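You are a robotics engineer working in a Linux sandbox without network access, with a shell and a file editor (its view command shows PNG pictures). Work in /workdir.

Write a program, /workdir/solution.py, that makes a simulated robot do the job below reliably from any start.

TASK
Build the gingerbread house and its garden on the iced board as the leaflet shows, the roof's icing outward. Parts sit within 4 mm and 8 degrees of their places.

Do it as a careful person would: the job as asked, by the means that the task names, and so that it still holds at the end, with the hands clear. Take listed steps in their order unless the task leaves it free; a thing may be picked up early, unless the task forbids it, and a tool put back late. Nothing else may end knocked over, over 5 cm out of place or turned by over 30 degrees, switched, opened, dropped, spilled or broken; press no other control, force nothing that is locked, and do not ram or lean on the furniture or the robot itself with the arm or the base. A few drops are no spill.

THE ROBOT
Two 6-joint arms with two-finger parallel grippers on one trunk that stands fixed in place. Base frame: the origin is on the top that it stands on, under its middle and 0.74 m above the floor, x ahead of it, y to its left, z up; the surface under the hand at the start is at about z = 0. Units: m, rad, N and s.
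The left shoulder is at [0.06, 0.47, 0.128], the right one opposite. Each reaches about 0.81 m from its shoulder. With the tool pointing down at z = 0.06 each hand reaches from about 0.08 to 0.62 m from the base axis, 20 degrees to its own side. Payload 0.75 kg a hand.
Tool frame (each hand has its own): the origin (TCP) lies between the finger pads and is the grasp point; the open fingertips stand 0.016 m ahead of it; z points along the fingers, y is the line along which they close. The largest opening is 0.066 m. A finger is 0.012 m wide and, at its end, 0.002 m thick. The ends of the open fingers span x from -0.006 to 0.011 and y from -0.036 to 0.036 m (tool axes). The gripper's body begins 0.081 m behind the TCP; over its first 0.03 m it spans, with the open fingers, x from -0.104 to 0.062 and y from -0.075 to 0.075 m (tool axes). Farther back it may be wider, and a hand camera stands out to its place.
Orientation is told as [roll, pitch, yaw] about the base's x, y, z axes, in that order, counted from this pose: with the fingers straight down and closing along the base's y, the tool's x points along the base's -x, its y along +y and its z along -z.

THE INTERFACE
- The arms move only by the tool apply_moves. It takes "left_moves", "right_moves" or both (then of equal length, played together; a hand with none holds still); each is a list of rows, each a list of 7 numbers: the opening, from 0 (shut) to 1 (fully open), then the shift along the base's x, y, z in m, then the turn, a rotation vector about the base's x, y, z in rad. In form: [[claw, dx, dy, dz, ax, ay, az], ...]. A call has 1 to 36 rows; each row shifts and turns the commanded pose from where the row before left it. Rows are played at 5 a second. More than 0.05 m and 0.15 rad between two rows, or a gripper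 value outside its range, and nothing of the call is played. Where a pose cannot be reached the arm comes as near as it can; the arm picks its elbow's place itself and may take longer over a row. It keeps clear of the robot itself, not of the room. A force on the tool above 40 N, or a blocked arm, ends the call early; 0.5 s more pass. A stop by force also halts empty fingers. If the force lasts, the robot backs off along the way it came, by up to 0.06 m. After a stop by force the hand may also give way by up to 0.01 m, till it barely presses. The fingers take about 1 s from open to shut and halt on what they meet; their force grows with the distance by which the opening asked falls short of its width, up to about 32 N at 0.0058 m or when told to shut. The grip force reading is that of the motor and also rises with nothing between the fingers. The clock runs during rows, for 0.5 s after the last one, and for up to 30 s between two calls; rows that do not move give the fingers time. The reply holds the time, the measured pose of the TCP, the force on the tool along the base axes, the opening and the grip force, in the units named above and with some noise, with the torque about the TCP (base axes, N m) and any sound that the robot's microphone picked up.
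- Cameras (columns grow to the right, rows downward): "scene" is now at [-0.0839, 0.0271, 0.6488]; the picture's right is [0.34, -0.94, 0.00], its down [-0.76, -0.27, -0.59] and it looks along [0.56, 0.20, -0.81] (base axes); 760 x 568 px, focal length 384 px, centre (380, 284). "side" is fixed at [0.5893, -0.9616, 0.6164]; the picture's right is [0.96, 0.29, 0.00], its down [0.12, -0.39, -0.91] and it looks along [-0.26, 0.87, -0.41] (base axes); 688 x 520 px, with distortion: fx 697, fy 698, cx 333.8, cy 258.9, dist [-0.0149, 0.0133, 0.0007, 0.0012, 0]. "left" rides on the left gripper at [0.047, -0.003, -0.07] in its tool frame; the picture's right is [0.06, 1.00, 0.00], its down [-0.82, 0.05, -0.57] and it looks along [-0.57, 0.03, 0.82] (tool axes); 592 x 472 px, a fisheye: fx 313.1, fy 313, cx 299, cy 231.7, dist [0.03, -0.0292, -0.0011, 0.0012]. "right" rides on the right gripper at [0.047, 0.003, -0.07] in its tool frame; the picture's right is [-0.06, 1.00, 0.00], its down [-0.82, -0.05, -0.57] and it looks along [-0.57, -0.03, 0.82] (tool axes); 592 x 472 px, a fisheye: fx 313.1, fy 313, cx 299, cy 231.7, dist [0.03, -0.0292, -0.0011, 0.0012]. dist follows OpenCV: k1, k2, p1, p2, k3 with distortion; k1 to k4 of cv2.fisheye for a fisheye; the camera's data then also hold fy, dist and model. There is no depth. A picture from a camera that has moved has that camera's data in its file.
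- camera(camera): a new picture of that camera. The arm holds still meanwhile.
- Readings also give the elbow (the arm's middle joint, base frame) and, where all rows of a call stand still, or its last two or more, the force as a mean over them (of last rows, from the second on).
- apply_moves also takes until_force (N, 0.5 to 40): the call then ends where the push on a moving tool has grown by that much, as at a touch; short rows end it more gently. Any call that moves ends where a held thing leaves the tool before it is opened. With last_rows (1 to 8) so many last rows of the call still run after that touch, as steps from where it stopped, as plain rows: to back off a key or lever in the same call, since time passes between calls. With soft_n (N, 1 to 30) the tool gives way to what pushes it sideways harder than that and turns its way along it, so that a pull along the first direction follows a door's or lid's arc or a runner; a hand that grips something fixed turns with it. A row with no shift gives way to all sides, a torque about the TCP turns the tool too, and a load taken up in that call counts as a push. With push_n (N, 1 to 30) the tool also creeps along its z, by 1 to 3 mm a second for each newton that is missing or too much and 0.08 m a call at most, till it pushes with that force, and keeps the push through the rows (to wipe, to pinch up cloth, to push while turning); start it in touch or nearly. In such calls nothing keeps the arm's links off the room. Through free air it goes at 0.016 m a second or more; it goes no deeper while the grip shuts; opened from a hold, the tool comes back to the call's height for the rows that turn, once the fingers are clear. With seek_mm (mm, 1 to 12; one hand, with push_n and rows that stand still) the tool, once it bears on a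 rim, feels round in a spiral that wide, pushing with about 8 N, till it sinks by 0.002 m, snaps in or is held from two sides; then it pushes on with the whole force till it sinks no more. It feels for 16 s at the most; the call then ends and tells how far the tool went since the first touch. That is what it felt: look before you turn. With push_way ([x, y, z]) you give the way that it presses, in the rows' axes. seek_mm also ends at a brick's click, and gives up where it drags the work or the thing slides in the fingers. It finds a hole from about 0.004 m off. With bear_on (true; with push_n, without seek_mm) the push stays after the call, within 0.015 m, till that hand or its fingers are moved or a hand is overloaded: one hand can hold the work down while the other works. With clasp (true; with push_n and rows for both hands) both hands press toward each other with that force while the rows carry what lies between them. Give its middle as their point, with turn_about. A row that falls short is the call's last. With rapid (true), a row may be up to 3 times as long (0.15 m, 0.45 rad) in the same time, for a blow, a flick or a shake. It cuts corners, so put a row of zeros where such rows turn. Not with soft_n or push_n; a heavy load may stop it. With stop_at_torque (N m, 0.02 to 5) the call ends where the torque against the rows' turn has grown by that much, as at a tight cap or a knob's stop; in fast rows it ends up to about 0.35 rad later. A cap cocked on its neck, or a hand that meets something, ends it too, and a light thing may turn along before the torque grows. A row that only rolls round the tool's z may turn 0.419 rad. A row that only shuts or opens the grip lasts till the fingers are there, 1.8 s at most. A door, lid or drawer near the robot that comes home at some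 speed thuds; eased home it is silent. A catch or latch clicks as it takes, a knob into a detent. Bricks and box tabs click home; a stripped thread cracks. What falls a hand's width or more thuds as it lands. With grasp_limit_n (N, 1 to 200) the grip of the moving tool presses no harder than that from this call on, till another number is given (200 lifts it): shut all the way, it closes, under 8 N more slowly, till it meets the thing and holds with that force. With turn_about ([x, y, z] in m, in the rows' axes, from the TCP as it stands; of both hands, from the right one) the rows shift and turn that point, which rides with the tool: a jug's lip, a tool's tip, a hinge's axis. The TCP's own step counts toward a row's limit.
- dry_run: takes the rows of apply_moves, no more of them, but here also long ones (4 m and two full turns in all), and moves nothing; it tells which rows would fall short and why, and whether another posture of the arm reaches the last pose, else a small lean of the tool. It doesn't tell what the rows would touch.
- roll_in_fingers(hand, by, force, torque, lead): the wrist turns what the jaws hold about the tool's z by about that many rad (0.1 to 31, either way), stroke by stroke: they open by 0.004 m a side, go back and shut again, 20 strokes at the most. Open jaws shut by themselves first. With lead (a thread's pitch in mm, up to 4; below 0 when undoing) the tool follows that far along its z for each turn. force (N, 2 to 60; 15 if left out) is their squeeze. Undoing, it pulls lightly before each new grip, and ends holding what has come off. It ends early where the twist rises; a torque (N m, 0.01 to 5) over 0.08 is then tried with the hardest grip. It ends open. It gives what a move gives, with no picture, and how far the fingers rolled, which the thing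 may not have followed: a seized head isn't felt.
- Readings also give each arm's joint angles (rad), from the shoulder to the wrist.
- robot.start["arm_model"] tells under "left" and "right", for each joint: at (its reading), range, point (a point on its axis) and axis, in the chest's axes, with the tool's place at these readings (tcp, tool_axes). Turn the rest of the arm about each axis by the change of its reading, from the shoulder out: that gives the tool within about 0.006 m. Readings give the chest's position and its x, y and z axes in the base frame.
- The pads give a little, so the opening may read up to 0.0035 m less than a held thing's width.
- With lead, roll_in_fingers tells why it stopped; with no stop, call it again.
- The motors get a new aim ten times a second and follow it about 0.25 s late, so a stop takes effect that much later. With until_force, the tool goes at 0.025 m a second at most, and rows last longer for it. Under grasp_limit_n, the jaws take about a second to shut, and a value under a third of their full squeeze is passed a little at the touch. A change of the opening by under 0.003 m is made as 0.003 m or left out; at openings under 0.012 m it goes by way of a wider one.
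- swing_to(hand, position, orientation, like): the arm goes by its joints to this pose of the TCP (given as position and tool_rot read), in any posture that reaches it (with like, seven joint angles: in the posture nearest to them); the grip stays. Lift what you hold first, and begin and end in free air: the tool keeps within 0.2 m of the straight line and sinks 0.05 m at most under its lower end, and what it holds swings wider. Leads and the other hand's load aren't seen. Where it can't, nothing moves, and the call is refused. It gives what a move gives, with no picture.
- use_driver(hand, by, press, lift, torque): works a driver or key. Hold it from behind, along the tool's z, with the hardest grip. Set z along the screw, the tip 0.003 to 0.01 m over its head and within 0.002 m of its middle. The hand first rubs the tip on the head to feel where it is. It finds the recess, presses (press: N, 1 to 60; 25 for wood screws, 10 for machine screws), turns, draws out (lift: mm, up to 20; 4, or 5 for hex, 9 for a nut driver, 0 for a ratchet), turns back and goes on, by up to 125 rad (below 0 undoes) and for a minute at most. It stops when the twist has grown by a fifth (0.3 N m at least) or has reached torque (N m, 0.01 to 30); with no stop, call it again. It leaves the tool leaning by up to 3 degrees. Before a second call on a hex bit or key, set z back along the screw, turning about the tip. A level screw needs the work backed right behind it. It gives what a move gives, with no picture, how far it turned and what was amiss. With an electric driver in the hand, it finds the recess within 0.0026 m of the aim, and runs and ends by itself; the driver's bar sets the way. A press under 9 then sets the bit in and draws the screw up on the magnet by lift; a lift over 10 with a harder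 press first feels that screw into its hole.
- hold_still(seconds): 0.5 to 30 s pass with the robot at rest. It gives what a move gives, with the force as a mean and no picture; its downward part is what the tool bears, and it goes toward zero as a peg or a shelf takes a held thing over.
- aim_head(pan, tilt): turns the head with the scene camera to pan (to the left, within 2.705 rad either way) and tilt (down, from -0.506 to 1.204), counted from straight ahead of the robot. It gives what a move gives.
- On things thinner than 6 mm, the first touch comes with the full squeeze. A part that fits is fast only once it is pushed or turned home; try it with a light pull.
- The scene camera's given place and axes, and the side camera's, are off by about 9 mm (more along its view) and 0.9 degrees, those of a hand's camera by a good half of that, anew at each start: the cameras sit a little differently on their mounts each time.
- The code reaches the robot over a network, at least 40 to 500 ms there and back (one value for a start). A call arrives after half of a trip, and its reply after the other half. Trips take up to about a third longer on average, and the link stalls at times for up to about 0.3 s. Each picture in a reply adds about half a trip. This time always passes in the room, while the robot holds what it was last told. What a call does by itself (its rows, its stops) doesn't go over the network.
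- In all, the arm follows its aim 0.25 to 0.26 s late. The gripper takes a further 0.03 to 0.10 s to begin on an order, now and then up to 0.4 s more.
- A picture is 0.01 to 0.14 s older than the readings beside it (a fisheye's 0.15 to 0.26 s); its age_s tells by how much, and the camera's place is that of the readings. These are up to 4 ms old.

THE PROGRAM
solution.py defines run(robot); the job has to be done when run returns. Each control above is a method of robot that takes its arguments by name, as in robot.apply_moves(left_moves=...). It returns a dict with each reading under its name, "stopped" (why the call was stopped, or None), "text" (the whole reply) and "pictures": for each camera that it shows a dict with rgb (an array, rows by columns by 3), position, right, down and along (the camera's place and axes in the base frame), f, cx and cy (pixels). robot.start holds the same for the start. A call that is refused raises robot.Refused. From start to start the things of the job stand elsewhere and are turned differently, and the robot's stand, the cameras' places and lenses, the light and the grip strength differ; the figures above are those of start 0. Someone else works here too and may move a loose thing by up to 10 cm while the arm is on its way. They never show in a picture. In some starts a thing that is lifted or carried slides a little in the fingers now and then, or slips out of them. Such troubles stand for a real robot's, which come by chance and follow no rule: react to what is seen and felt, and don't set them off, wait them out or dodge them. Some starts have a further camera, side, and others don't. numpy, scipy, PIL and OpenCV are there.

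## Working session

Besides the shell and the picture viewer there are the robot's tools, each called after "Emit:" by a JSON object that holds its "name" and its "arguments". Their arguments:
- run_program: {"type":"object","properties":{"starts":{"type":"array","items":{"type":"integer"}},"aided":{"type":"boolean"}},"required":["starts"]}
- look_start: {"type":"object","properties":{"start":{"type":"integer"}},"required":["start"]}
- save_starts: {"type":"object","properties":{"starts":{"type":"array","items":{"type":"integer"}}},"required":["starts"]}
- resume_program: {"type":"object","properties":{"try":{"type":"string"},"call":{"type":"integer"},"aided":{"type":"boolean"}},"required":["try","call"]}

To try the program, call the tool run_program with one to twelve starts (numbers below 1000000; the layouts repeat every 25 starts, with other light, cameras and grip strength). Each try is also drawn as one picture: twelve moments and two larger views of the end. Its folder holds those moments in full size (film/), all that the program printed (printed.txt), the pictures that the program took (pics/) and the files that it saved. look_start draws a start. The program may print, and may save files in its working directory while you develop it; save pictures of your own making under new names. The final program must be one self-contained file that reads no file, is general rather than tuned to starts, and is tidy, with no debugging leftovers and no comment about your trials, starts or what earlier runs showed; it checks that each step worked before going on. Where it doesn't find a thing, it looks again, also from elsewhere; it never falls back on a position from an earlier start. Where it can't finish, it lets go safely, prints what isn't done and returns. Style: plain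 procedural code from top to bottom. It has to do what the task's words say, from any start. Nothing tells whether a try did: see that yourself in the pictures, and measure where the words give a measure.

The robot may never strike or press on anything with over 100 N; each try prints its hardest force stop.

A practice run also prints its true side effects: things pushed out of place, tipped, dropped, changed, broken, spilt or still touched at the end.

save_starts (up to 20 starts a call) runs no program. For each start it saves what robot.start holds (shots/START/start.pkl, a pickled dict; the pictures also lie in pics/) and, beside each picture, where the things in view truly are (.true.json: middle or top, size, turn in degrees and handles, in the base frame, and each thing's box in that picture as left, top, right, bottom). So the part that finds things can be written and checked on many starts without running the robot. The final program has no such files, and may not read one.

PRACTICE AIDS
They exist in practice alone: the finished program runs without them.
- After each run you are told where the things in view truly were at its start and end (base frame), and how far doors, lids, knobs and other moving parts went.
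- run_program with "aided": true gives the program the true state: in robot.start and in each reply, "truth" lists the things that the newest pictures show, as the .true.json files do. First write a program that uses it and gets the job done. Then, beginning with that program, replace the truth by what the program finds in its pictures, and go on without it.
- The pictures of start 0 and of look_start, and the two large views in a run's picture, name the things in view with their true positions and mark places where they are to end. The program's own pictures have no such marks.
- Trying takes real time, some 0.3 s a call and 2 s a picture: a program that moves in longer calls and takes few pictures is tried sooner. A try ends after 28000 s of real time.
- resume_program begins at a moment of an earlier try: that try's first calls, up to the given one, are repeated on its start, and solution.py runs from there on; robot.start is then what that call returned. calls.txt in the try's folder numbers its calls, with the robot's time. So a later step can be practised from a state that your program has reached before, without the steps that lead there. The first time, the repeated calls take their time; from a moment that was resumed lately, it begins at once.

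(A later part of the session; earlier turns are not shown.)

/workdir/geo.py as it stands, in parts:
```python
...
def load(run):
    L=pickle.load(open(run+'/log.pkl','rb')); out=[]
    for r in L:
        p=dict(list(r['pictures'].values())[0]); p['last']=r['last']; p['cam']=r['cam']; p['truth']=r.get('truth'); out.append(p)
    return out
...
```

```bash
cd /workdir && cat src/c_vision.py && cat dev.py && cat t1.py
```

```text
# ---------------------------------------------------------------- fitting shapes to pictures

FINGER = np.array([(-1.6, 0, 15.1), (9, 0, 15.1), (8.6, 2.4, 15), (-1.6, 2.4, 15), (-25, 6.5, -50), (-21, 26.5, -42),
                   (19.8, 26.5, -42), (21, 5.7, -42), (28, 7, -54), (28, 30, -54), (-25, 30, -54), (-25, 8, -68),
                   (20, 30, -68)]) * MM
FINGER_LINES = [((-2.3, 0.15, 12), (-24.3, 6.3, -48), (-1, 0, 0)), ((1, 0, 15.1), (7, 0, 15.1), (0, -0.5, 1)),
                ((9, 3.4, 11.8), (17.6, 21.7, -30.8), (1, 1, 0.3))]
RANDOM = np.random.default_rng(0)


def spread(shift_mm, turn_deg, about=(0, 0, 0)):
    """The covariance of a pose that may be shifted, and turned about a point, by so much."""
    sizes = np.r_[np.broadcast_to(shift_mm, 3) * MM, np.broadcast_to(turn_deg, 3) * DEG]
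    return carried(shift(*about), np.diag(sizes ** 2))


def adjoint(pose):
    rotation = pose[:3, :3]
    return np.block([[rotation, np.cross(pose[:3, 3], rotation.T).T], [np.zeros((3, 3)), rotation]])


def carried(pose, covariance):
    """A covariance, told in the frame in which its own frame has this pose."""
    return adjoint(pose) @ covariance @ adjoint(pose).T


def finger_points(gap, side):
    return (FINGER + (0, gap / 2, 0)) * (1, side, 1)


def cover(view, points, margin=4):
    """Mark what a convex body takes up in the picture as hidden."""
    points = np.vstack([(1 - t) * points[:, None] + t * points[None] for t in (0, 0.25, 0.5)]).reshape(-1, 3)
    hull = cv2.convexHull(np.int32(pixels(view, points)))
    cv2.fillConvexPoly(view.hidden, hull, 1)
    cv2.polylines(view.hidden, [hull], True, 1, 2 * margin)


def hits(shape, pose, eye, points, beyond):
    """Which rays from the eye pass through the body before they reach their points, or at all if beyond."""
    eye, points = apply(inv(pose), eye), apply(inv(pose), points)
    ray = points - eye + 1e-12
    enter, leave = np.sort([(y - eye[1]) / ray[:, 1] for y in (-shape.half, shape.half)], 0)
    enter, leave = np.maximum(enter, 0), np.minimum(leave, np.inf if beyond else 1)
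    corner, run = shape.outline - eye[::2], np.roll(shape.outline, -1, 0) - shape.outline
    area = np.outer(ray[:, 0], run[:, 1]) - np.outer(ray[:, 2], run[:, 0]) + 1e-18
    reach = (corner[:, 0] * run[:, 1] - corner[:, 1] * run[:, 0]) / area
    part = (np.outer(ray[:, 2], corner[:, 0]) - np.outer(ray[:, 0], corner[:, 1])) / area
    crossing = (part >= 0) & (part < 1)
    before, within = (crossing & (reach < enter[:, None])).sum(1), (crossing & (reach < leave[:, None])).sum(1)
    return (enter < leave) & ((before % 2 == 1) | (within > before))


def contour(view, edges, pose, bodies):
    """The edges that show as outlines, with their pixels and with how these follow a small move of the pose.

    Each body that may hide them is (shape, pose, margin in pixels, whether it also blinds edges before it)."""
    eye = view.pose[:3, 3]
    to_eye = unit(apply(inv(pose), eye) - edges[:, :3])
    a, b = (edges[:, 3:6] * to_eye).sum(1), (edges[:, 6:9] * to_eye).sum(1)
    index = np.flatnonzero(a * b < 0)
    outward = unit(edges[index, 3:6] * abs(b[index, None]) + edges[index, 6:9] * abs(a[index, None]))
    points, step = apply(pose, edges[index, :3]), outward @ pose[:3, :3].T
    spots = pixels(view, points)
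    way = (pixels(view, points + 1e-5 * step) - spots) / 1e-5
    gain = norm(way, axis=1, keepdims=True) + 1e-9
    shown = in_frame(view, spots) & ((points - eye) @ view.pose[:3, 2] > 0.02) & (sample(view.hidden, spots, 0) == 0)
    for shape, place, margin, beyond in bodies:
        for offset in {0.3, margin, -margin} - {0}:
            probes = points + step / gain * offset
            shown[shown] = ~hits(shape, place, eye, probes[shown] + 0.004 * (eye - probes[shown]), beyond)
    slope = gain * np.c_[outward, np.cross(edges[index, :3], outward)]
    return Record(index=index[shown], spots=spots[shown], way=(way / gain)[shown], slope=slope[shown],
                  cues=edges[index[shown], 9:])


def responses(view, outline, reach):
    """Along each outline's normal, in half pixels: how well each place fits the cue, and its sharpness."""
    steps = np.arange(-2 * reach - 8, 2 * reach + 9) / 2
    colours = sample(view.rgb, outline.spots[:, None] + steps[:, None] * outline.way[:, None])
    level = np.einsum("nmc,nc->nm", np.log(gaussian_filter1d(colours, 1.2, axis=1) + 12), outline.cues)
    fitting = np.clip(level[:, 4:-12] - level[:, 12:-4], 0, 1)
    sharpness = norm(gaussian_filter1d(colours, 1.5, axis=1, order=1), axis=2)
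    left, middle, right = sharpness[:, 7:-9], sharpness[:, 8:-8], sharpness[:, 9:-7]
    peak = (middle > left) & (middle >= right)
    offsets = steps[8:-8] + 0.25 * (left - right) / np.minimum(left - 2 * middle + right, -1e-6)
    return peak * fitting * np.clip(middle / 2.5, 0, 1), offsets


def doubts(slope, covariance):
    """By how many pixels each outline is uncertain."""
    return np.sqrt(((slope @ covariance) * slope).sum(1))


def best_guess(strength, slope, centre, covariance, reach):
    """The move that brings most outlines onto edges, found by drawing ever closer guesses.

    Outlines that alone tell about some direction count for more."""
    belief, best, scatter = inv(covariance), centre, covariance
    worth = doubts(slope, inv(belief + slope.T @ slope)) ** 2 + 3 / len(slope)
    blurs = np.array([1.6, 2.5, 4, 7, 12, 20])
    tables = np.stack([np.minimum(gaussian_filter1d(strength, blur, axis=1, mode="constant") * blur * 2.5, 1)
                       for blur in blurs])
    rows = np.arange(len(slope))
    for _ in range(7):
        table = tables[np.minimum(np.searchsorted(blurs, 0.7 * doubts(slope, scatter)), 5), rows]
        guesses = best + RANDOM.standard_normal((600, 6)) @ np.linalg.cholesky(scatter).T
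        columns = np.clip(np.rint(2 * (guesses @ slope.T + reach)), 0, 4 * reach).astype(int)
        score = 8 * table[rows, columns] @ worth - 0.5 * doubts(guesses - centre, belief) ** 2
        elite = guesses[np.argsort(-score)[:30]]
        best, scatter = elite[:8].mean(0), np.cov(elite.T) * 1.4 + 1e-6 * covariance
    return best


def fit(view, edges, prior, covariance, others=(), own=()):
    """Fit a pose to the picture, from a prior pose and its covariance.

    Gives the pose, its information from the picture alone, and the count and share of the outlines found."""
    pose, swell, information = prior, 0.0, np.zeros((6, 6))
    result = Record(pose=prior, information=information, count=0, share=0.0, expected=0)
    for stage, shrink in enumerate((1, 0.4, 0.15, 0, 0, 0)):
        bodies = list(others) + [(shape, pose @ place, margin, beyond) for shape, place, margin, beyond in own]
        outline = contour(view, edges, pose, bodies)
        result.expected = len(outline.spots)
        if result.expected < 6:
            return result
        reach = int(np.clip(3 * shrink * doubts(outline.slope, covariance).max(), 3, 60))
        strength, offsets = responses(view, outline, reach)
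        back = to_vector(inv(pose) @ prior)
        if shrink:
            some = slice(None, None, 1 + len(strength) // 200)
            pose = pose @ from_vector(best_guess(strength[some], outline.slope[some], back * (stage == 0),
                                                 covariance * shrink ** 2, reach))
            continue
        rows, width = np.arange(len(strength)), 2.5 / (stage - 2)
        columns = np.argmax(strength * np.exp(-0.5 * (offsets / (width + 1)) ** 2), 1)
        strength, offsets = strength[rows, columns], offsets[rows, columns]
        strength *= strength > 0.3
        slope, move = np.c_[outline.slope, np.ones(len(rows))], np.r_[np.zeros(6), swell]
        belief = block_diag(inv(covariance), 1 / 0.25 ** 2)
        for _ in range(4):
            misfit = offsets - slope @ move
            weights = strength / (1 + (misfit / (0.45 * width)) ** 2) ** 2 / (0.3 ** 2 * (1 + len(rows) / 60))
            normal = slope.T * weights @ slope
            move = np.linalg.solve(normal + belief, slope.T * weights @ offsets + belief @ np.r_[back, 0])
        pose, swell = pose @ from_vector(move[:6]), move[6]
    found = (strength > 0) & (abs(misfit) < 0.8)
    information = normal[:6, :6] - np.outer(normal[6, :6], normal[6, :6]) / (normal[6, 6] + belief[6, 6])
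    return Record(pose=pose, information=information, count=found.sum(), share=found.mean(), expected=len(found),
                  outline=outline, misfit=misfit, found=found, swell=swell)


def search(view, edges, around, span, headings):
    """The likeliest places for a thing that stands flat within a span of a point, best first."""
    cell, eye = 0.004, view.pose[:3, 3]
    inner, border = int(span / cell), int(abs(edges[:, :2]).max() * 1.42 / cell) + 2
    ticks = np.arange(-inner - border, inner + border + 1) * cell
    grid = np.stack(np.meshgrid(around[0] + ticks, around[1] + ticks, [0.0], indexing="ij"), -1)[:, :, 0]
    logs = np.log(cv2.GaussianBlur(view.rgb, (0, 0), 1.2) + 12)

    @cache
    def from_above(level):
        spots = np.float32(pixels(view, grid + UP * level * 0.005))
        shown = np.uint8(in_frame(view, spots) & (sample(view.hidden, spots, 0) == 0))
        return cv2.remap(logs, spots[..., 0], spots[..., 1], cv2.INTER_LINEAR), cv2.erode(shown, np.ones((3, 3)))

    @cache
    def evidence(level, cue, twelfth):
        picture, shown = from_above(level)
        along_x, along_y = np.gradient(picture @ np.float32(cue))
        fall = -2.5 * (along_x * np.cos(twelfth * np.pi / 6) + along_y * np.sin(twelfth * np.pi / 6))
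        across = 2.5 * np.hypot(along_x, along_y)
        near = cv2.dilate(np.float32(np.clip(fall, 0, 1) * (fall > 0.85 * across) * shown), np.ones((3, 3)))
        return cv2.GaussianBlur(near, (0, 0), 0.8) - np.float32(0.25) * shown

    found = []
    for angle in headings:
        turned = moved_edges(turn("z", angle), edges)
        to_eye = unit(eye - turned[:, :3] - (*around[:2], 0))
        a, b = (turned[:, 3:6] * to_eye).sum(1), (turned[:, 6:9] * to_eye).sum(1)
        outward = turned[:, 3:6] * abs(b[:, None]) + turned[:, 6:9] * abs(a[:, None])
        keys = np.rint(np.c_[turned[:, :2] / cell + border, turned[:, 2] / 0.005,
                             np.arctan2(outward[:, 1], outward[:, 0]) * 6 / np.pi]).astype(int)
        index = np.flatnonzero(a * b < 0)
        score = np.zeros((2 * inner + 1, 2 * inner + 1), np.float32)
        for k in index[np.linspace(0, len(index) - 1, 220).astype(int)]:
            i, j, level, twelfth = keys[k]
            score += evidence(level, tuple(edges[k, 9:]), twelfth % 12)[i:i + len(score), j:j + len(score)]
        i, j = np.unravel_index(score.argmax(), score.shape)
        found.append((score.max(), shift(*grid[border + i, border + j]) @ turn("z", angle)))
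    best = []
    for _, pose in sorted(found, key=lambda pair: -pair[0]):
        if all(max(np.divide(apart(pose, other), (0.015, 8 * DEG))) > 1 for other in best):
            best.append(pose)
    return best[:4]


def coloured(view, colour):
    """Where a picture shows a lollipop's colour."""
    red, green, blue = np.log(cv2.GaussianBlur(view.rgb, (0, 0), 0.8) + 12).transpose(2, 0, 1)
    if colour == "red":
        return (red - green > 0.55) & (green - blue < 0.45 * (red - green) - 0.05) & (view.hidden == 0)
    return (green - blue > 0.7) & (red - green < 0.4 * (green - blue)) & (red > green - 0.05) & (view.hidden == 0)


def lying_lollipops(view, colour):
    """Poses of lollipops that would explain round spots of their colour."""
    mask = coloured(view, colour)
    count, labels, stats, centres = cv2.connectedComponentsWithStats(np.uint8(mask))
    poses = []
    for k in range(1, count):
        ray, (_, _, width, height, area) = rays(view, centres[k]), stats[k]
        if area < 25 or ray[2] > -0.3 or not 0.65 < width / height < 1.55 or area < 0.55 * width * height:
            continue
        distances = (np.array([0.011, 0.03]) - view.pose[2, 3]) / ray[2]
        wrong = abs(np.log(np.sqrt(area / np.pi) * distances / view.focal[0] / 0.011))
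        if wrong.min() > 0.22:
            continue
        ball = view.pose[:3, 3] + ray * distances[np.argmin(wrong)]
        angles = np.arange(90) * 4 * DEG
        ways = np.c_[np.cos(angles), np.sin(angles), 0.09 + 0 * angles]
        collars = sample(cv2.GaussianBlur(np.float32(mask & (labels != k)), (0, 0), width / 6),
                         pixels(view, ball - 0.0455 * ways))
        if collars.max() > 0.15:
            way = unit(ways[np.argmax(collars)])
            poses.append(from_axes(UP, way, ball - 0.057 * way))
    return poses
import glob,pickle,json,sys
import numpy as np
np.set_printoptions(precision=2,suppress=True,linewidth=200)
for _f in sorted(glob.glob('/workdir/src/*.py')): exec(compile(open(_f).read(),_f,'exec'))
MOUNT = {"left": from_axes((0.0597, 0.9982, 0.0004), (-0.574, 0.0345, 0.818), (0.047, -0.003, -0.07)),
         "right": from_axes((-0.0597, 0.9982, 0.0004), (-0.574, -0.0345, 0.818), (0.047, 0.003, -0.07))}


def loadlog(run):
    out=[]
    for r in pickle.load(open(run+'/log.pkl','rb')):
        v=make_view(list(r['pictures'].values())[0]); v.last=r['last']; v.cam=r['cam']; v.truth=r.get('truth'); out.append(v)
    return out
def bgr(v,g=0.8): return (255*(np.clip(v.rgb[:,:,::-1],0,255)/255.)**g).astype(np.uint8)
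def tile(ims,cols,path='/workdir/v/a.png'):
    h=max(i.shape[0] for i in ims); w=max(i.shape[1] for i in ims)
    ims=[cv2.copyMakeBorder(i,0,h-i.shape[0],0,w-i.shape[1],cv2.BORDER_CONSTANT) for i in ims]
    while len(ims)%cols: ims.append(ims[0]*0)
    cv2.imwrite(path,np.vstack([np.hstack(ims[i:i+cols]) for i in range(0,len(ims),cols)]))
def rectify(v,F,xr,zr,res,step=10):
    X,Z=np.meshgrid(np.arange(xr[0],xr[1],res),np.arange(zr[1],zr[0],-res))
    uv=pixels(v,apply(F,np.stack([X,0*X,Z],-1)/1000)).astype(np.float32)
    im=cv2.remap(bgr(v),uv[...,0],uv[...,1],cv2.INTER_CUBIC)
    if step:
      for x in np.arange(np.ceil(xr[0]/step)*step,xr[1],step):
        u=min(int(round((x-xr[0])/res)),im.shape[1]-1); im[:,u]=im[:,u]*0.7+np.array([255,100,0])*0.3; cv2.putText(im,str(int(x)),(u+1,10),0,0.35,(0,0,255),1)
      for y in np.arange(np.ceil(zr[0]/step)*step,zr[1],step):
        w=min(int(round((zr[1]-y)/res)),im.shape[0]-1); im[w]=im[w]*0.7+np.array([255,100,0])*0.3; cv2.putText(im,str(int(y)),(0,w-1),0,0.35,(0,0,255),1)
    return im
def pnp(v,P,U,init):
    P=np.array(P,float)/1000; U=np.array(U,float)
    x=solve(lambda x:np.r_[(pixels(v,apply(init@from_vector(x),P))-U).ravel(),x*1],np.zeros(6),20); return init@from_vector(x)
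def draw(v,fits,k=2,crop=None):
    im=bgr(v); im[v.hidden>0]//=2; im=cv2.resize(im,None,fx=k,fy=k,interpolation=cv2.INTER_CUBIC)
    for f in fits:
        if not hasattr(f,'outline'): continue
        for s,ok in zip(f.outline.spots,f.found): cv2.circle(im,tuple(np.int32((s+.5)*k*4-2)),4,(255,255,0) if ok else (255,0,255),-1,cv2.LINE_AA,2)
    if crop: im=im[int(crop[1]*k):int(crop[3]*k),int(crop[0]*k):int(crop[2]*k)]
    return im
def mm(p): return np.round(to_vector(p)*np.r_[[1000]*3,[1/DEG]*3],2)
FQ,FV=pickle.load(open('/workdir/fing.pkl','rb'))
def truemount(L,s):
    for v in L:
        if v.cam not in HANDS: continue
        v.tool=v.pose@inv(MOUNT[v.cam]); v.pose=v.pose@from_vector(FV[2*s+(v.cam=='right')]); v.gap=v.last[v.cam+'_finger_gap']
        for sd in(1,-1): cover(v,apply(v.tool,finger_points(v.gap,sd)))
    return L
from dev import *
import time
TR=pickle.load(open('truth.pkl','rb'))
rack=[(s,shift(0,-.1+.04*k,.008)) for k,s in enumerate((WALL,WALL,ROOF,ROOF,DOOR_GABLE,WINDOW_GABLE))]
tray=[(MAN,shift(-.044,-.045,.0125)),(FENCE,shift(.036,-.045,.0125))]+[(s,shift(x,y,.0125)) for x in(-.042,.042) for s,y in((LOWER_TREE,0),(POINTED_TREE,.045))]+[(STICK,shift(-.06,-.095,.030)@turn('y',np.pi/2))]
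ims=[]
for s in range(0,25,2):
    d=pickle.load(open(f'shots/{s}/start.pkl','rb')); g=lambda n:[shift(*t['centre'][:2])@turn('z',t['yaw']*DEG) for t in TR[s] if n in t['name']]
    for cam in('scene','left','right'):
        v=make_view(d['pictures'][cam]); out=f'{s} {cam}'; t0=time.time(); fs=[]
        if cam in HANDS:
            v.tool=v.pose@inv(MOUNT[cam]); v.pose=v.pose@from_vector(FV[2*s+(cam=='right')])
            for sd in(1,-1): cover(v,apply(v.tool,finger_points(.066,sd)))
        for nm,base,parts,P,c in(('board',BOARD,[],g('board')[0],(.27,.18)),('rack',RACK,rack,g('door')[0]@shift(y=-.06),(.33,.46)),('tray',TRAY,tray,g('stick')[0]@shift(y=.095),(.3,-.12)),('leaf',LEAFLET,[],None,(.52,.2))):
            if (cam,nm) in(('left','tray'),('right','rack')): continue
            E=np.vstack([base.edges]+[moved_edges(p,x.edges) for x,p in parts]); own=[(base,np.eye(4),0,False)]*bool(parts)+[(x,p,0,True) for x,p in parts if not x.round]
            R=[fit(v,E,p,spread(4,(.1,.1,2))+carried(inv(p)@v.pose,spread(6,2.5 if cam in HANDS else .7)),own=own) for p in search(v,E,c,.15,np.arange(-105,-74,3)*DEG if P is None else np.arange(120)*3*DEG)]
            k=int(np.argmax([f.count*f.share for f in R])); f=R[k]; fs.append(f)
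            out+=f' | {nm} #{k} {f.count}/{f.expected} '+str(np.round(mm(f.pose if P is None else inv(P)@f.pose)[[0,1,5]]).astype(int))
        print(out,'|',[(c[0],[round(min(norm(apply(p,(0,0,.034))[:2]-t[:2,3]) for t in g('loll'))*1000) for p in lying_lollipops(v,c)]) for c in LOLLIPOPS],round(time.time()-t0,1))
```

View /workdir/start0/pics/000_scene.png

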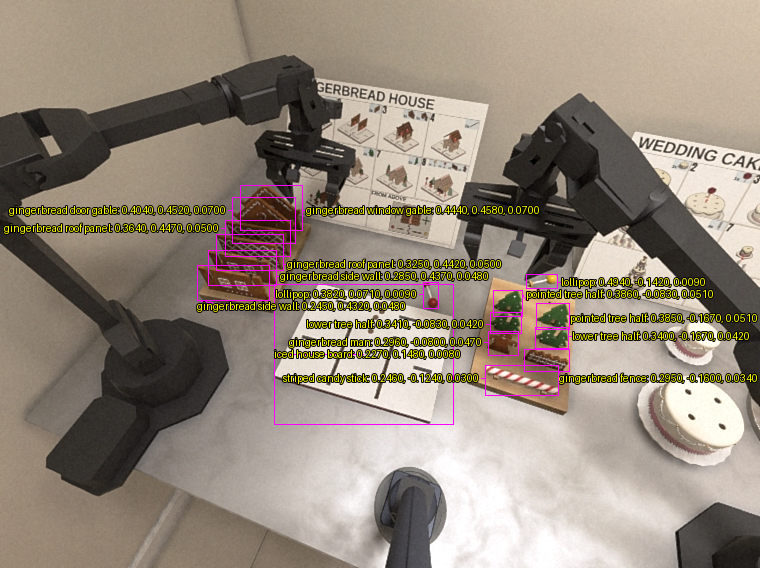

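```bash
cd /workdir && cat solution.py; cat explib.py; python -c "
import pickle
T=pickle.load(open('truth.pkl','rb'))
for t in T[0]: print({k:v for k,v in t.items() if k!='box'})
d=pickle.load(open('shots/0/start.pkl','rb'))
print(d.keys()); print(d['pictures']['left'].keys())
"; ls runs runs/008_start1 runs/008_start1/pics | head -60
```

```text
import numpy as np, pickle, time, os
from scipy.spatial.transform import Rotation as Ro
R0=np.diag([-1.,1,-1])
class X:
    def __init__(s,robot):
        s.robot=robot; st=dict(robot.start); s.log=[]; s.last=st
        s.cmd={h:[np.array(st[h+'_position']),Ro.from_euler('xyz',st[h+'_tool_rot']).as_matrix()@R0] for h in('left','right')}
        s.op={'left':1.,'right':1.}
    def go(s,h,p,rpy,op=None,step=0.03,still=0,**kw):
        if op is not None: s.op[h]=op
        R=Ro.from_euler('xyz',rpy,degrees=True).as_matrix()@R0 if np.ndim(rpy)==1 else rpy
        d=np.array(p)-s.cmd[h][0]; w=Ro.from_matrix(R@s.cmd[h][1].T).as_rotvec()
        n=int(max(1,np.ceil(np.linalg.norm(d)/step),np.ceil(np.linalg.norm(w)/0.12)))
        r=s.robot.apply_moves(**{h+'_moves':[[s.op[h],*(d/n),*(w/n)]]*n+[[s.op[h],0,0,0,0,0,0]]*still},**kw)
        s.cmd[h]=[np.array(p,float),R]; s.last=r
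        print(h,np.round(p,4),np.round(Ro.from_matrix(R@R0).as_euler('xyz',degrees=True),1),'->',r[h+'_position'],np.degrees(r[h+'_tool_rot']).round(1),r[h+'_ft_force'],r[h+'_finger_gap'],r['time'],r['stopped'])
        return r
    def pic(s,h):
        r=s.robot.camera(camera=h); r['last']={k:v for k,v in s.last.items() if k not in('pictures','truth')}; r['cam']=h; s.log.append(r); print('pic',len(s.log)-1,h); return r
    def save(s): pickle.dump(s.log,open('log.pkl','wb'))
def run(robot):
    x=X(robot)
    tr=sorted(robot.start['truth'],key=lambda t:t['centre'][0])
    def precise(h,p,rpy,op=None):
        c=np.array(p,float)
        for k in range(2):
            r=x.go(h,c,rpy,op=op); c=c+(np.array(p)-r[h+'_position'])
        x.go(h,c,rpy)
    x.go('right',[0.28,-0.25,0.28],[0,0,0])
    x.go('right',[0.28,-0.06,0.20],[0,-55,90])
    rack=[t for t in tr if t['centre'][1]>0.3]
    for k,i in enumerate((0,4,5,2)):
        t=rack[i]; c=t['centre']; top=t['foot_top_z'][1]; yaw=t['yaw']+180-6.3
        x.go('left',[c[0],c[1],0.21],[0,0,yaw],op=0.33)
        precise('left',[c[0],c[1],top+0.025],[0,0,yaw]); x.pic('left')
        p=x.cmd['left'][0]+[0,0,-0.03-0.006*(i>3)]; x.go('left',p,[0,0,yaw],step=0.01); x.pic('left')
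        r=x.go('left',p,[0,0,yaw],op=0,still=4); print('grip',r['left_grip_force']); x.pic('left')
        x.go('left',p+[0,0,0.03],[0,0,yaw],step=0.01); x.pic('left')
        x.go('left',[c[0],c[1],0.28],[0,0,yaw]); 
        x.go('left',[0.28,0.10,0.23+0.02*(i>3)],[0,0,-6]); x.pic('left'); x.pic('right')
        x.go('left',[0.28,0.10,0.23+0.02*(i>3)],[0,0,-40]); x.pic('right')
        x.go('left',[0.28,0.10,0.23+0.02*(i>3)],[0,0,-100]);x.go('left',[0.28,0.10,0.23+0.02*(i>3)],[0,0,-186]); x.pic('right')
        x.go('left',[0.28,0.10,0.23+0.02*(i>3)],[0,0,-90])
        x.go('left',[0.33,0.16,0.12+0.04*(i>3)],[0,0,-4]); x.pic('left')
        x.go('left',[0.10+0.02*k,0.22,0.2],[0,0,0]); x.go('left',[0.10+0.02*k,0.22,0.14],[0,0,0]); r=x.go('left',[0.10+0.02*k,0.22,0.14],[0,0,0],op=1,still=4); print([l for l in r['text'].split('\n') if 'sound' in l or 'hear' in l])
        x.go('left',[0.10+0.02*k,0.22,0.22],[0,0,0])
    x.go('right',[0.28,-0.2,0.25],[0,0,0])
    x.go('left',[0.28,0.11,0.20],[0,-55,-96],op=1)
    names=['gingerbread man','gingerbread fence','lower tree half','pointed tree half','striped candy stick']
    for k,n in enumerate(names):
        t=[t for t in tr if t['name']==n][0]; c=t['centre']; top=t['foot_top_z'][1]; yaw=t['yaw']+180
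        c=np.array(c)+[0,0.01*(k==2),0]
        x.go('right',[c[0],c[1],0.16],[0,0,yaw],op=0.4)
        precise('right',[c[0],c[1],top+0.025],[0,0,yaw]); x.pic('right')
        p=x.cmd['right'][0]+[0,0,-0.028+0.008*(k==4)]; x.go('right',p,[0,0,yaw],step=0.01)
        r=x.go('right',p,[0,0,yaw],op=0,still=4); print('grip',r['right_grip_force'])
        x.go('right',p+[0,0,0.03],[0,0,yaw],step=0.01); x.pic('right')
        x.go('right',[c[0],c[1],0.2],[0,0,yaw]); 
        x.go('right',[0.28,0.03,0.2],[0,0,0]); x.pic('left')
        x.go('right',[0.28,0.03,0.2],[0,0,40]); x.pic('left')
        x.go('right',[0.28,0.03,0.2],[0,0,100]); x.go('right',[0.28,0.03,0.2],[0,0,180]); x.pic('left');x.go('right',[0.28,0.03,0.2],[0,0,90])
        x.go('right',[0.40,-0.08-0.04*k,0.14],[0,0,90]);x.go('right',[0.42,-0.05-0.04*k,0.07],[0,0,90]); x.go('right',[0.42,-0.05-0.04*k,0.07],[0,0,90],op=1,still=4); x.go('right',[0.40,-0.08-0.04*k,0.16],[0,0,90])
    x.save()
    print('.'*1500)
import numpy as np, pickle, time, os
from scipy.spatial.transform import Rotation as Ro
R0=np.diag([-1.,1,-1])
class X:
    def __init__(s,robot):
        s.robot=robot; st=dict(robot.start); s.log=[]; s.last=st
        s.cmd={h:[np.array(st[h+'_position']),Ro.from_euler('xyz',st[h+'_tool_rot']).as_matrix()@R0] for h in('left','right')}
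        s.op={'left':1.,'right':1.}
    def go(s,h,p,rpy,op=None,step=0.03,still=0,**kw):
        if op is not None: s.op[h]=op
        R=Ro.from_euler('xyz',rpy,degrees=True).as_matrix()@R0 if np.ndim(rpy)==1 else rpy
        d=np.array(p)-s.cmd[h][0]; w=Ro.from_matrix(R@s.cmd[h][1].T).as_rotvec()
        n=int(max(1,np.ceil(np.linalg.norm(d)/step),np.ceil(np.linalg.norm(w)/0.12)))
        r=s.robot.apply_moves(**{h+'_moves':[[s.op[h],*(d/n),*(w/n)]]*n+[[s.op[h],0,0,0,0,0,0]]*still},**kw)
        s.cmd[h]=[np.array(p,float),R]; s.last=r
        print(h,np.round(p,4),np.round(Ro.from_matrix(R@R0).as_euler('xyz',degrees=True),1),'->',r[h+'_position'],np.degrees(r[h+'_tool_rot']).round(1),r[h+'_ft_force'],r[h+'_finger_gap'],r['time'],r['stopped'])
        return r
    def pic(s,h):
        r=s.robot.camera(camera=h); r['last']={k:v for k,v in s.last.items() if k not in('pictures','truth')}; r['cam']=h; s.log.append(r); print('pic',len(s.log)-1,h); return r
    def save(s): pickle.dump(s.log,open('log.pkl','wb'))
{'name': 'iced house board', 'centre': [0.227, 0.148, 0.008], 'size': [0.28, 0.21, 0.016], 'yaw': 93.0, 'tilt': 0, 'foot_top_z': [0.0, 0.016]}
{'name': 'gingerbread side wall', 'centre': [0.245, 0.432, 0.048], 'size': [0.124, 0.006, 0.08], 'yaw': -83.0, 'tilt': 0, 'foot_top_z': [0.008, 0.088]}
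{'name': 'gingerbread roof panel', 'centre': [0.325, 0.442, 0.05], 'size': [0.124, 0.006, 0.084], 'yaw': -83.0, 'tilt': 0, 'foot_top_z': [0.008, 0.092]}
{'name': 'gingerbread door gable', 'centre': [0.404, 0.452, 0.07], 'size': [0.142, 0.006, 0.123], 'yaw': -83.0, 'tilt': 0, 'foot_top_z': [0.008, 0.131]}
{'name': 'lower tree half', 'centre': [0.341, -0.083, 0.042], 'size': [0.056, 0.006, 0.058], 'yaw': -91.0, 'tilt': 0, 'foot_top_z': [0.013, 0.071]}
{'name': 'pointed tree half', 'centre': [0.386, -0.083, 0.051], 'size': [0.056, 0.006, 0.076], 'yaw': -91.0, 'tilt': 0, 'foot_top_z': [0.013, 0.089]}
{'name': 'gingerbread side wall', 'centre': [0.285, 0.437, 0.048], 'size': [0.124, 0.006, 0.08], 'yaw': -83.0, 'tilt': 0, 'foot_top_z': [0.008, 0.088]}
{'name': 'gingerbread roof panel', 'centre': [0.364, 0.447, 0.05], 'size': [0.124, 0.006, 0.084], 'yaw': -83.0, 'tilt': 0, 'foot_top_z': [0.008, 0.092]}
{'name': 'gingerbread window gable', 'centre': [0.444, 0.458, 0.07], 'size': [0.142, 0.006, 0.123], 'yaw': -83.0, 'tilt': 0, 'foot_top_z': [0.008, 0.131]}
{'name': 'lower tree half', 'centre': [0.34, -0.167, 0.042], 'size': [0.056, 0.006, 0.058], 'yaw': -91.0, 'tilt': 0, 'foot_top_z': [0.013, 0.071]}
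{'name': 'pointed tree half', 'centre': [0.385, -0.167, 0.051], 'size': [0.056, 0.006, 0.076], 'yaw': -91.0, 'tilt': 0, 'foot_top_z': [0.013, 0.089]}
{'name': 'gingerbread man', 'centre': [0.296, -0.08, 0.047], 'size': [0.049, 0.006, 0.07], 'yaw': -91.0, 'tilt': 0, 'foot_top_z': [0.013, 0.082]}
{'name': 'gingerbread fence', 'centre': [0.295, -0.16, 0.034], 'size': [0.065, 0.006, 0.043], 'yaw': -91.0, 'tilt': 0, 'foot_top_z': [0.013, 0.056]}
{'name': 'lollipop', 'centre': [0.382, 0.071, 0.009], 'size': [0.022, 0.021, 0.068], 'yaw': 118.0, 'tilt': 87, 'foot_top_z': [-0.008, 0.026]}
{'name': 'lollipop', 'centre': [0.494, -0.142, 0.009], 'size': [0.022, 0.021, 0.068], 'yaw': 35.0, 'tilt': 87, 'foot_top_z': [-0.008, 0.026]}
{'name': 'striped candy stick', 'centre': [0.246, -0.124, 0.03], 'size': [0.12, 0.012, 0.012], 'yaw': -91.0, 'tilt': 0, 'foot_top_z': [0.024, 0.036]}
dict_keys(['stopped', 'text', 'time', 'left_position', 'left_tool_rot', 'left_ft_force', 'left_wrist_torque', 'left_finger_gap', 'left_grip_force', 'left_joint angles', 'left_elbow', 'right_position', 'right_tool_rot', 'right_ft_force', 'right_wrist_torque', 'right_finger_gap', 'right_grip_force', 'right_joint angles', 'right_elbow', 'chest position', 'chest axes', 'head pan, tilt', 'pictures', 'arm_model'])
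dict_keys(['position', 'right', 'down', 'along', 'f', 'cx', 'cy', 'fy', 'dist', 'model', 'age_s', 'rgb'])
runs:
003_start4
004_start0
005_start0
006_start1
006_start2
007_start2
008_start1

runs/008_start1:
calls.txt
film
film.png
log.pkl
pics
printed.txt
solution.py

runs/008_start1/pics:
000_left.json
000_left.png
000_right.json
000_right.png
000_scene.json
000_scene.png
000_side.json
000_side.png
009_left.json
009_left.png
011_left.json
011_left.png
014_left.json
014_left.png
016_left.json
016_left.png
020_left.json
020_left.png
021_right.json
021_right.png
023_right.json
023_right.png
027_right.json
027_right.png
031_left.json
031_left.png
043_left.json
043_left.png
045_left.json
045_left.png
048_left.json
048_left.png
050_left.json
050_left.png
054_left.json
054_left.png
055_right.json
055_right.png
057_right.json
057_right.png
061_right.json
```

```bash
cd /workdir && cat mont.py && python mont.py runs/008_start1 4 0.66 0 0 1 2 3 4 5 6 8 9 10 11 13 && ls v pics; cat runs/008_start1/printed.txt | head -30
```

```text
import sys,pickle,cv2,numpy as np
# mont.py run out cols scale flip idx...
log=pickle.load(open(sys.argv[1]+'/log.pkl','rb')); cols=int(sys.argv[2]); sc=float(sys.argv[3]); fl=int(sys.argv[4])
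ims=[]
for i in map(int,sys.argv[5:]):
    im=np.array(list(log[i]['pictures'].values())[0]['rgb'])[:,:,::-1]
    if fl: im=im[::-1,::-1]
    im=cv2.resize(im,(int(592*sc),int(472*sc)),interpolation=cv2.INTER_CUBIC)
    im=(255*(im/255.)**0.75).astype(np.uint8)
    cv2.putText(im,str(i),(5,25),0,0.8,(0,255,255),2); ims.append(im)
while len(ims)%cols: ims.append(ims[0]*0)
cv2.imwrite('v/a.png',np.vstack([np.hstack(ims[i:i+cols]) for i in range(0,len(ims),cols)]))
pics:

v:
a.png
b.png
c.png
m0.png
m1.png
m2.png
right [ 0.28 -0.25  0.28] [0. 0. 0.] -> [0.2831, -0.2463, 0.2837] [ 0.5  0.2 -0.1] [5.9, 6.4, 3.1] 0.066 2.5 None
right [ 0.28 -0.06  0.2 ] [  0. -55.  90.] -> [0.2786, -0.062, 0.2036] [  1.3 -54.7  89.8] [-4.9, -3.0, -0.4] 0.066 6.4 None
left [0.238 0.461 0.21 ] [ 0.   0.  72.7] -> [0.2372, 0.4598, 0.2132] [ 0.5 -0.5 72.4] [4.7, -0.7, 4.7] 0.0214 9.5 None
left [0.238 0.461 0.113] [ 0.   0.  72.7] -> [0.2365, 0.4604, 0.1179] [ 0.  -0.6 72.7] [1.6, 0.5, 4.4] 0.0214 11.1 None
left [0.2395 0.4616 0.1081] [ 0.   0.  72.7] -> [0.2379, 0.4602, 0.1123] [-0.1 -0.6 72.7] [-0.4, -0.7, 5.0] 0.0214 12.2 None
left [0.2396 0.4624 0.1088] [ 0.   0.  72.7] -> [0.2377, 0.4611, 0.112] [-0.1 -0.6 72.8] [1.0, -0.1, 2.1] 0.0214 13.2 None
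pic 0 left
left [0.2396 0.4624 0.0788] [ 0.   0.  72.7] -> [0.2376, 0.4615, 0.0842] [-0.1 -0.6 72.8] [0.1, 0.4, 4.2] 0.0214 15.1 None
pic 1 left
left [0.2396 0.4624 0.0788] [ 0.   0.  72.7] -> [0.2378, 0.4617, 0.0832] [-0.1 -0.6 72.9] [2.4, -0.2, 6.4] 0.0036 17.8 None
grip 33.0
pic 2 left
left [0.2396 0.4624 0.1088] [ 0.   0.  72.7] -> [0.2339, 0.462, 0.1077] [ 0.8 -0.5 72.9] [0.5, 0.6, -7.4] 0.0034 19.7 None
pic 3 left
left [0.238 0.461 0.28 ] [ 0.   0.  72.7] -> [0.2358, 0.4625, 0.2775] [ 0.3 -0.6 72.8] [-4.3, 0.7, -6.7] 0.0034 22.2 None
left [0.28 0.1  0.23] [ 0.  0. -6.] -> [0.2802, 0.103, 0.2279] [ 0.5  0.1 -5.4] [-5.6, 9.6, -5.9] 0.0034 25.6 None
pic 4 left
pic 5 right
left [0.28 0.1  0.23] [  0.   0. -40.] -> [0.2789, 0.1009, 0.2287] [  0.1   0.5 -39.9] [-6.9, 10.6, -6.6] 0.0034 28.4 None
pic 6 right
left [0.28 0.1  0.23] [   0.    0. -100.] -> [0.2781, 0.1006, 0.2285] [ -1.    0.3 -99.7] [-6.8, 9.5, -7.0] 0.0034 31.5 None
left [0.28 0.1  0.23] [  0.   0. 174.] -> [0.2795, 0.101, 0.2287] [ -1.4  -1.3 174.4] [-6.1, 11.2, -7.3] 0.0034 35.0 None
pic 7 right
left [0.28 0.1  0.23] [  0.   0. -90.] -> [0.2798, 0.0982, 0.2249] [ -1.1   0.7 -90.2] [5.5, -9.4, 3.0] 0.0034 39.1 None
left [0.33 0.16 0.12] [ 0.  0. -4.] -> [0.327, 0.1603, 0.1177] [ 0.3  0.2 -4.4] [6.0, -7.0, 1.6] 0.0034 42.6 None
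pic 8 left
left [0.1  0.22 0.2 ] [0. 0. 0.] -> [0.0974, 0.2167, 0.1994] [ 0.3 -0.4 -0.1] [1.0, -7.1, 2.5] 0.0034 45.6 None
left [0.1  0.22 0.14] [0. 0. 0.] -> [0.0968, 0.2195, 0.1455] [ 0.  -0.4 -0.1] [0.6, -1.4, 3.9] 0.0034 46.9 None
left [0.1  0.22 0.14] [0. 0. 0.] -> [0.0968, 0.2199, 0.1433] [ 0.  -0.4 -0.1] [-0.1, -1.5, 3.4] 0.066 49.5 None
[]
```

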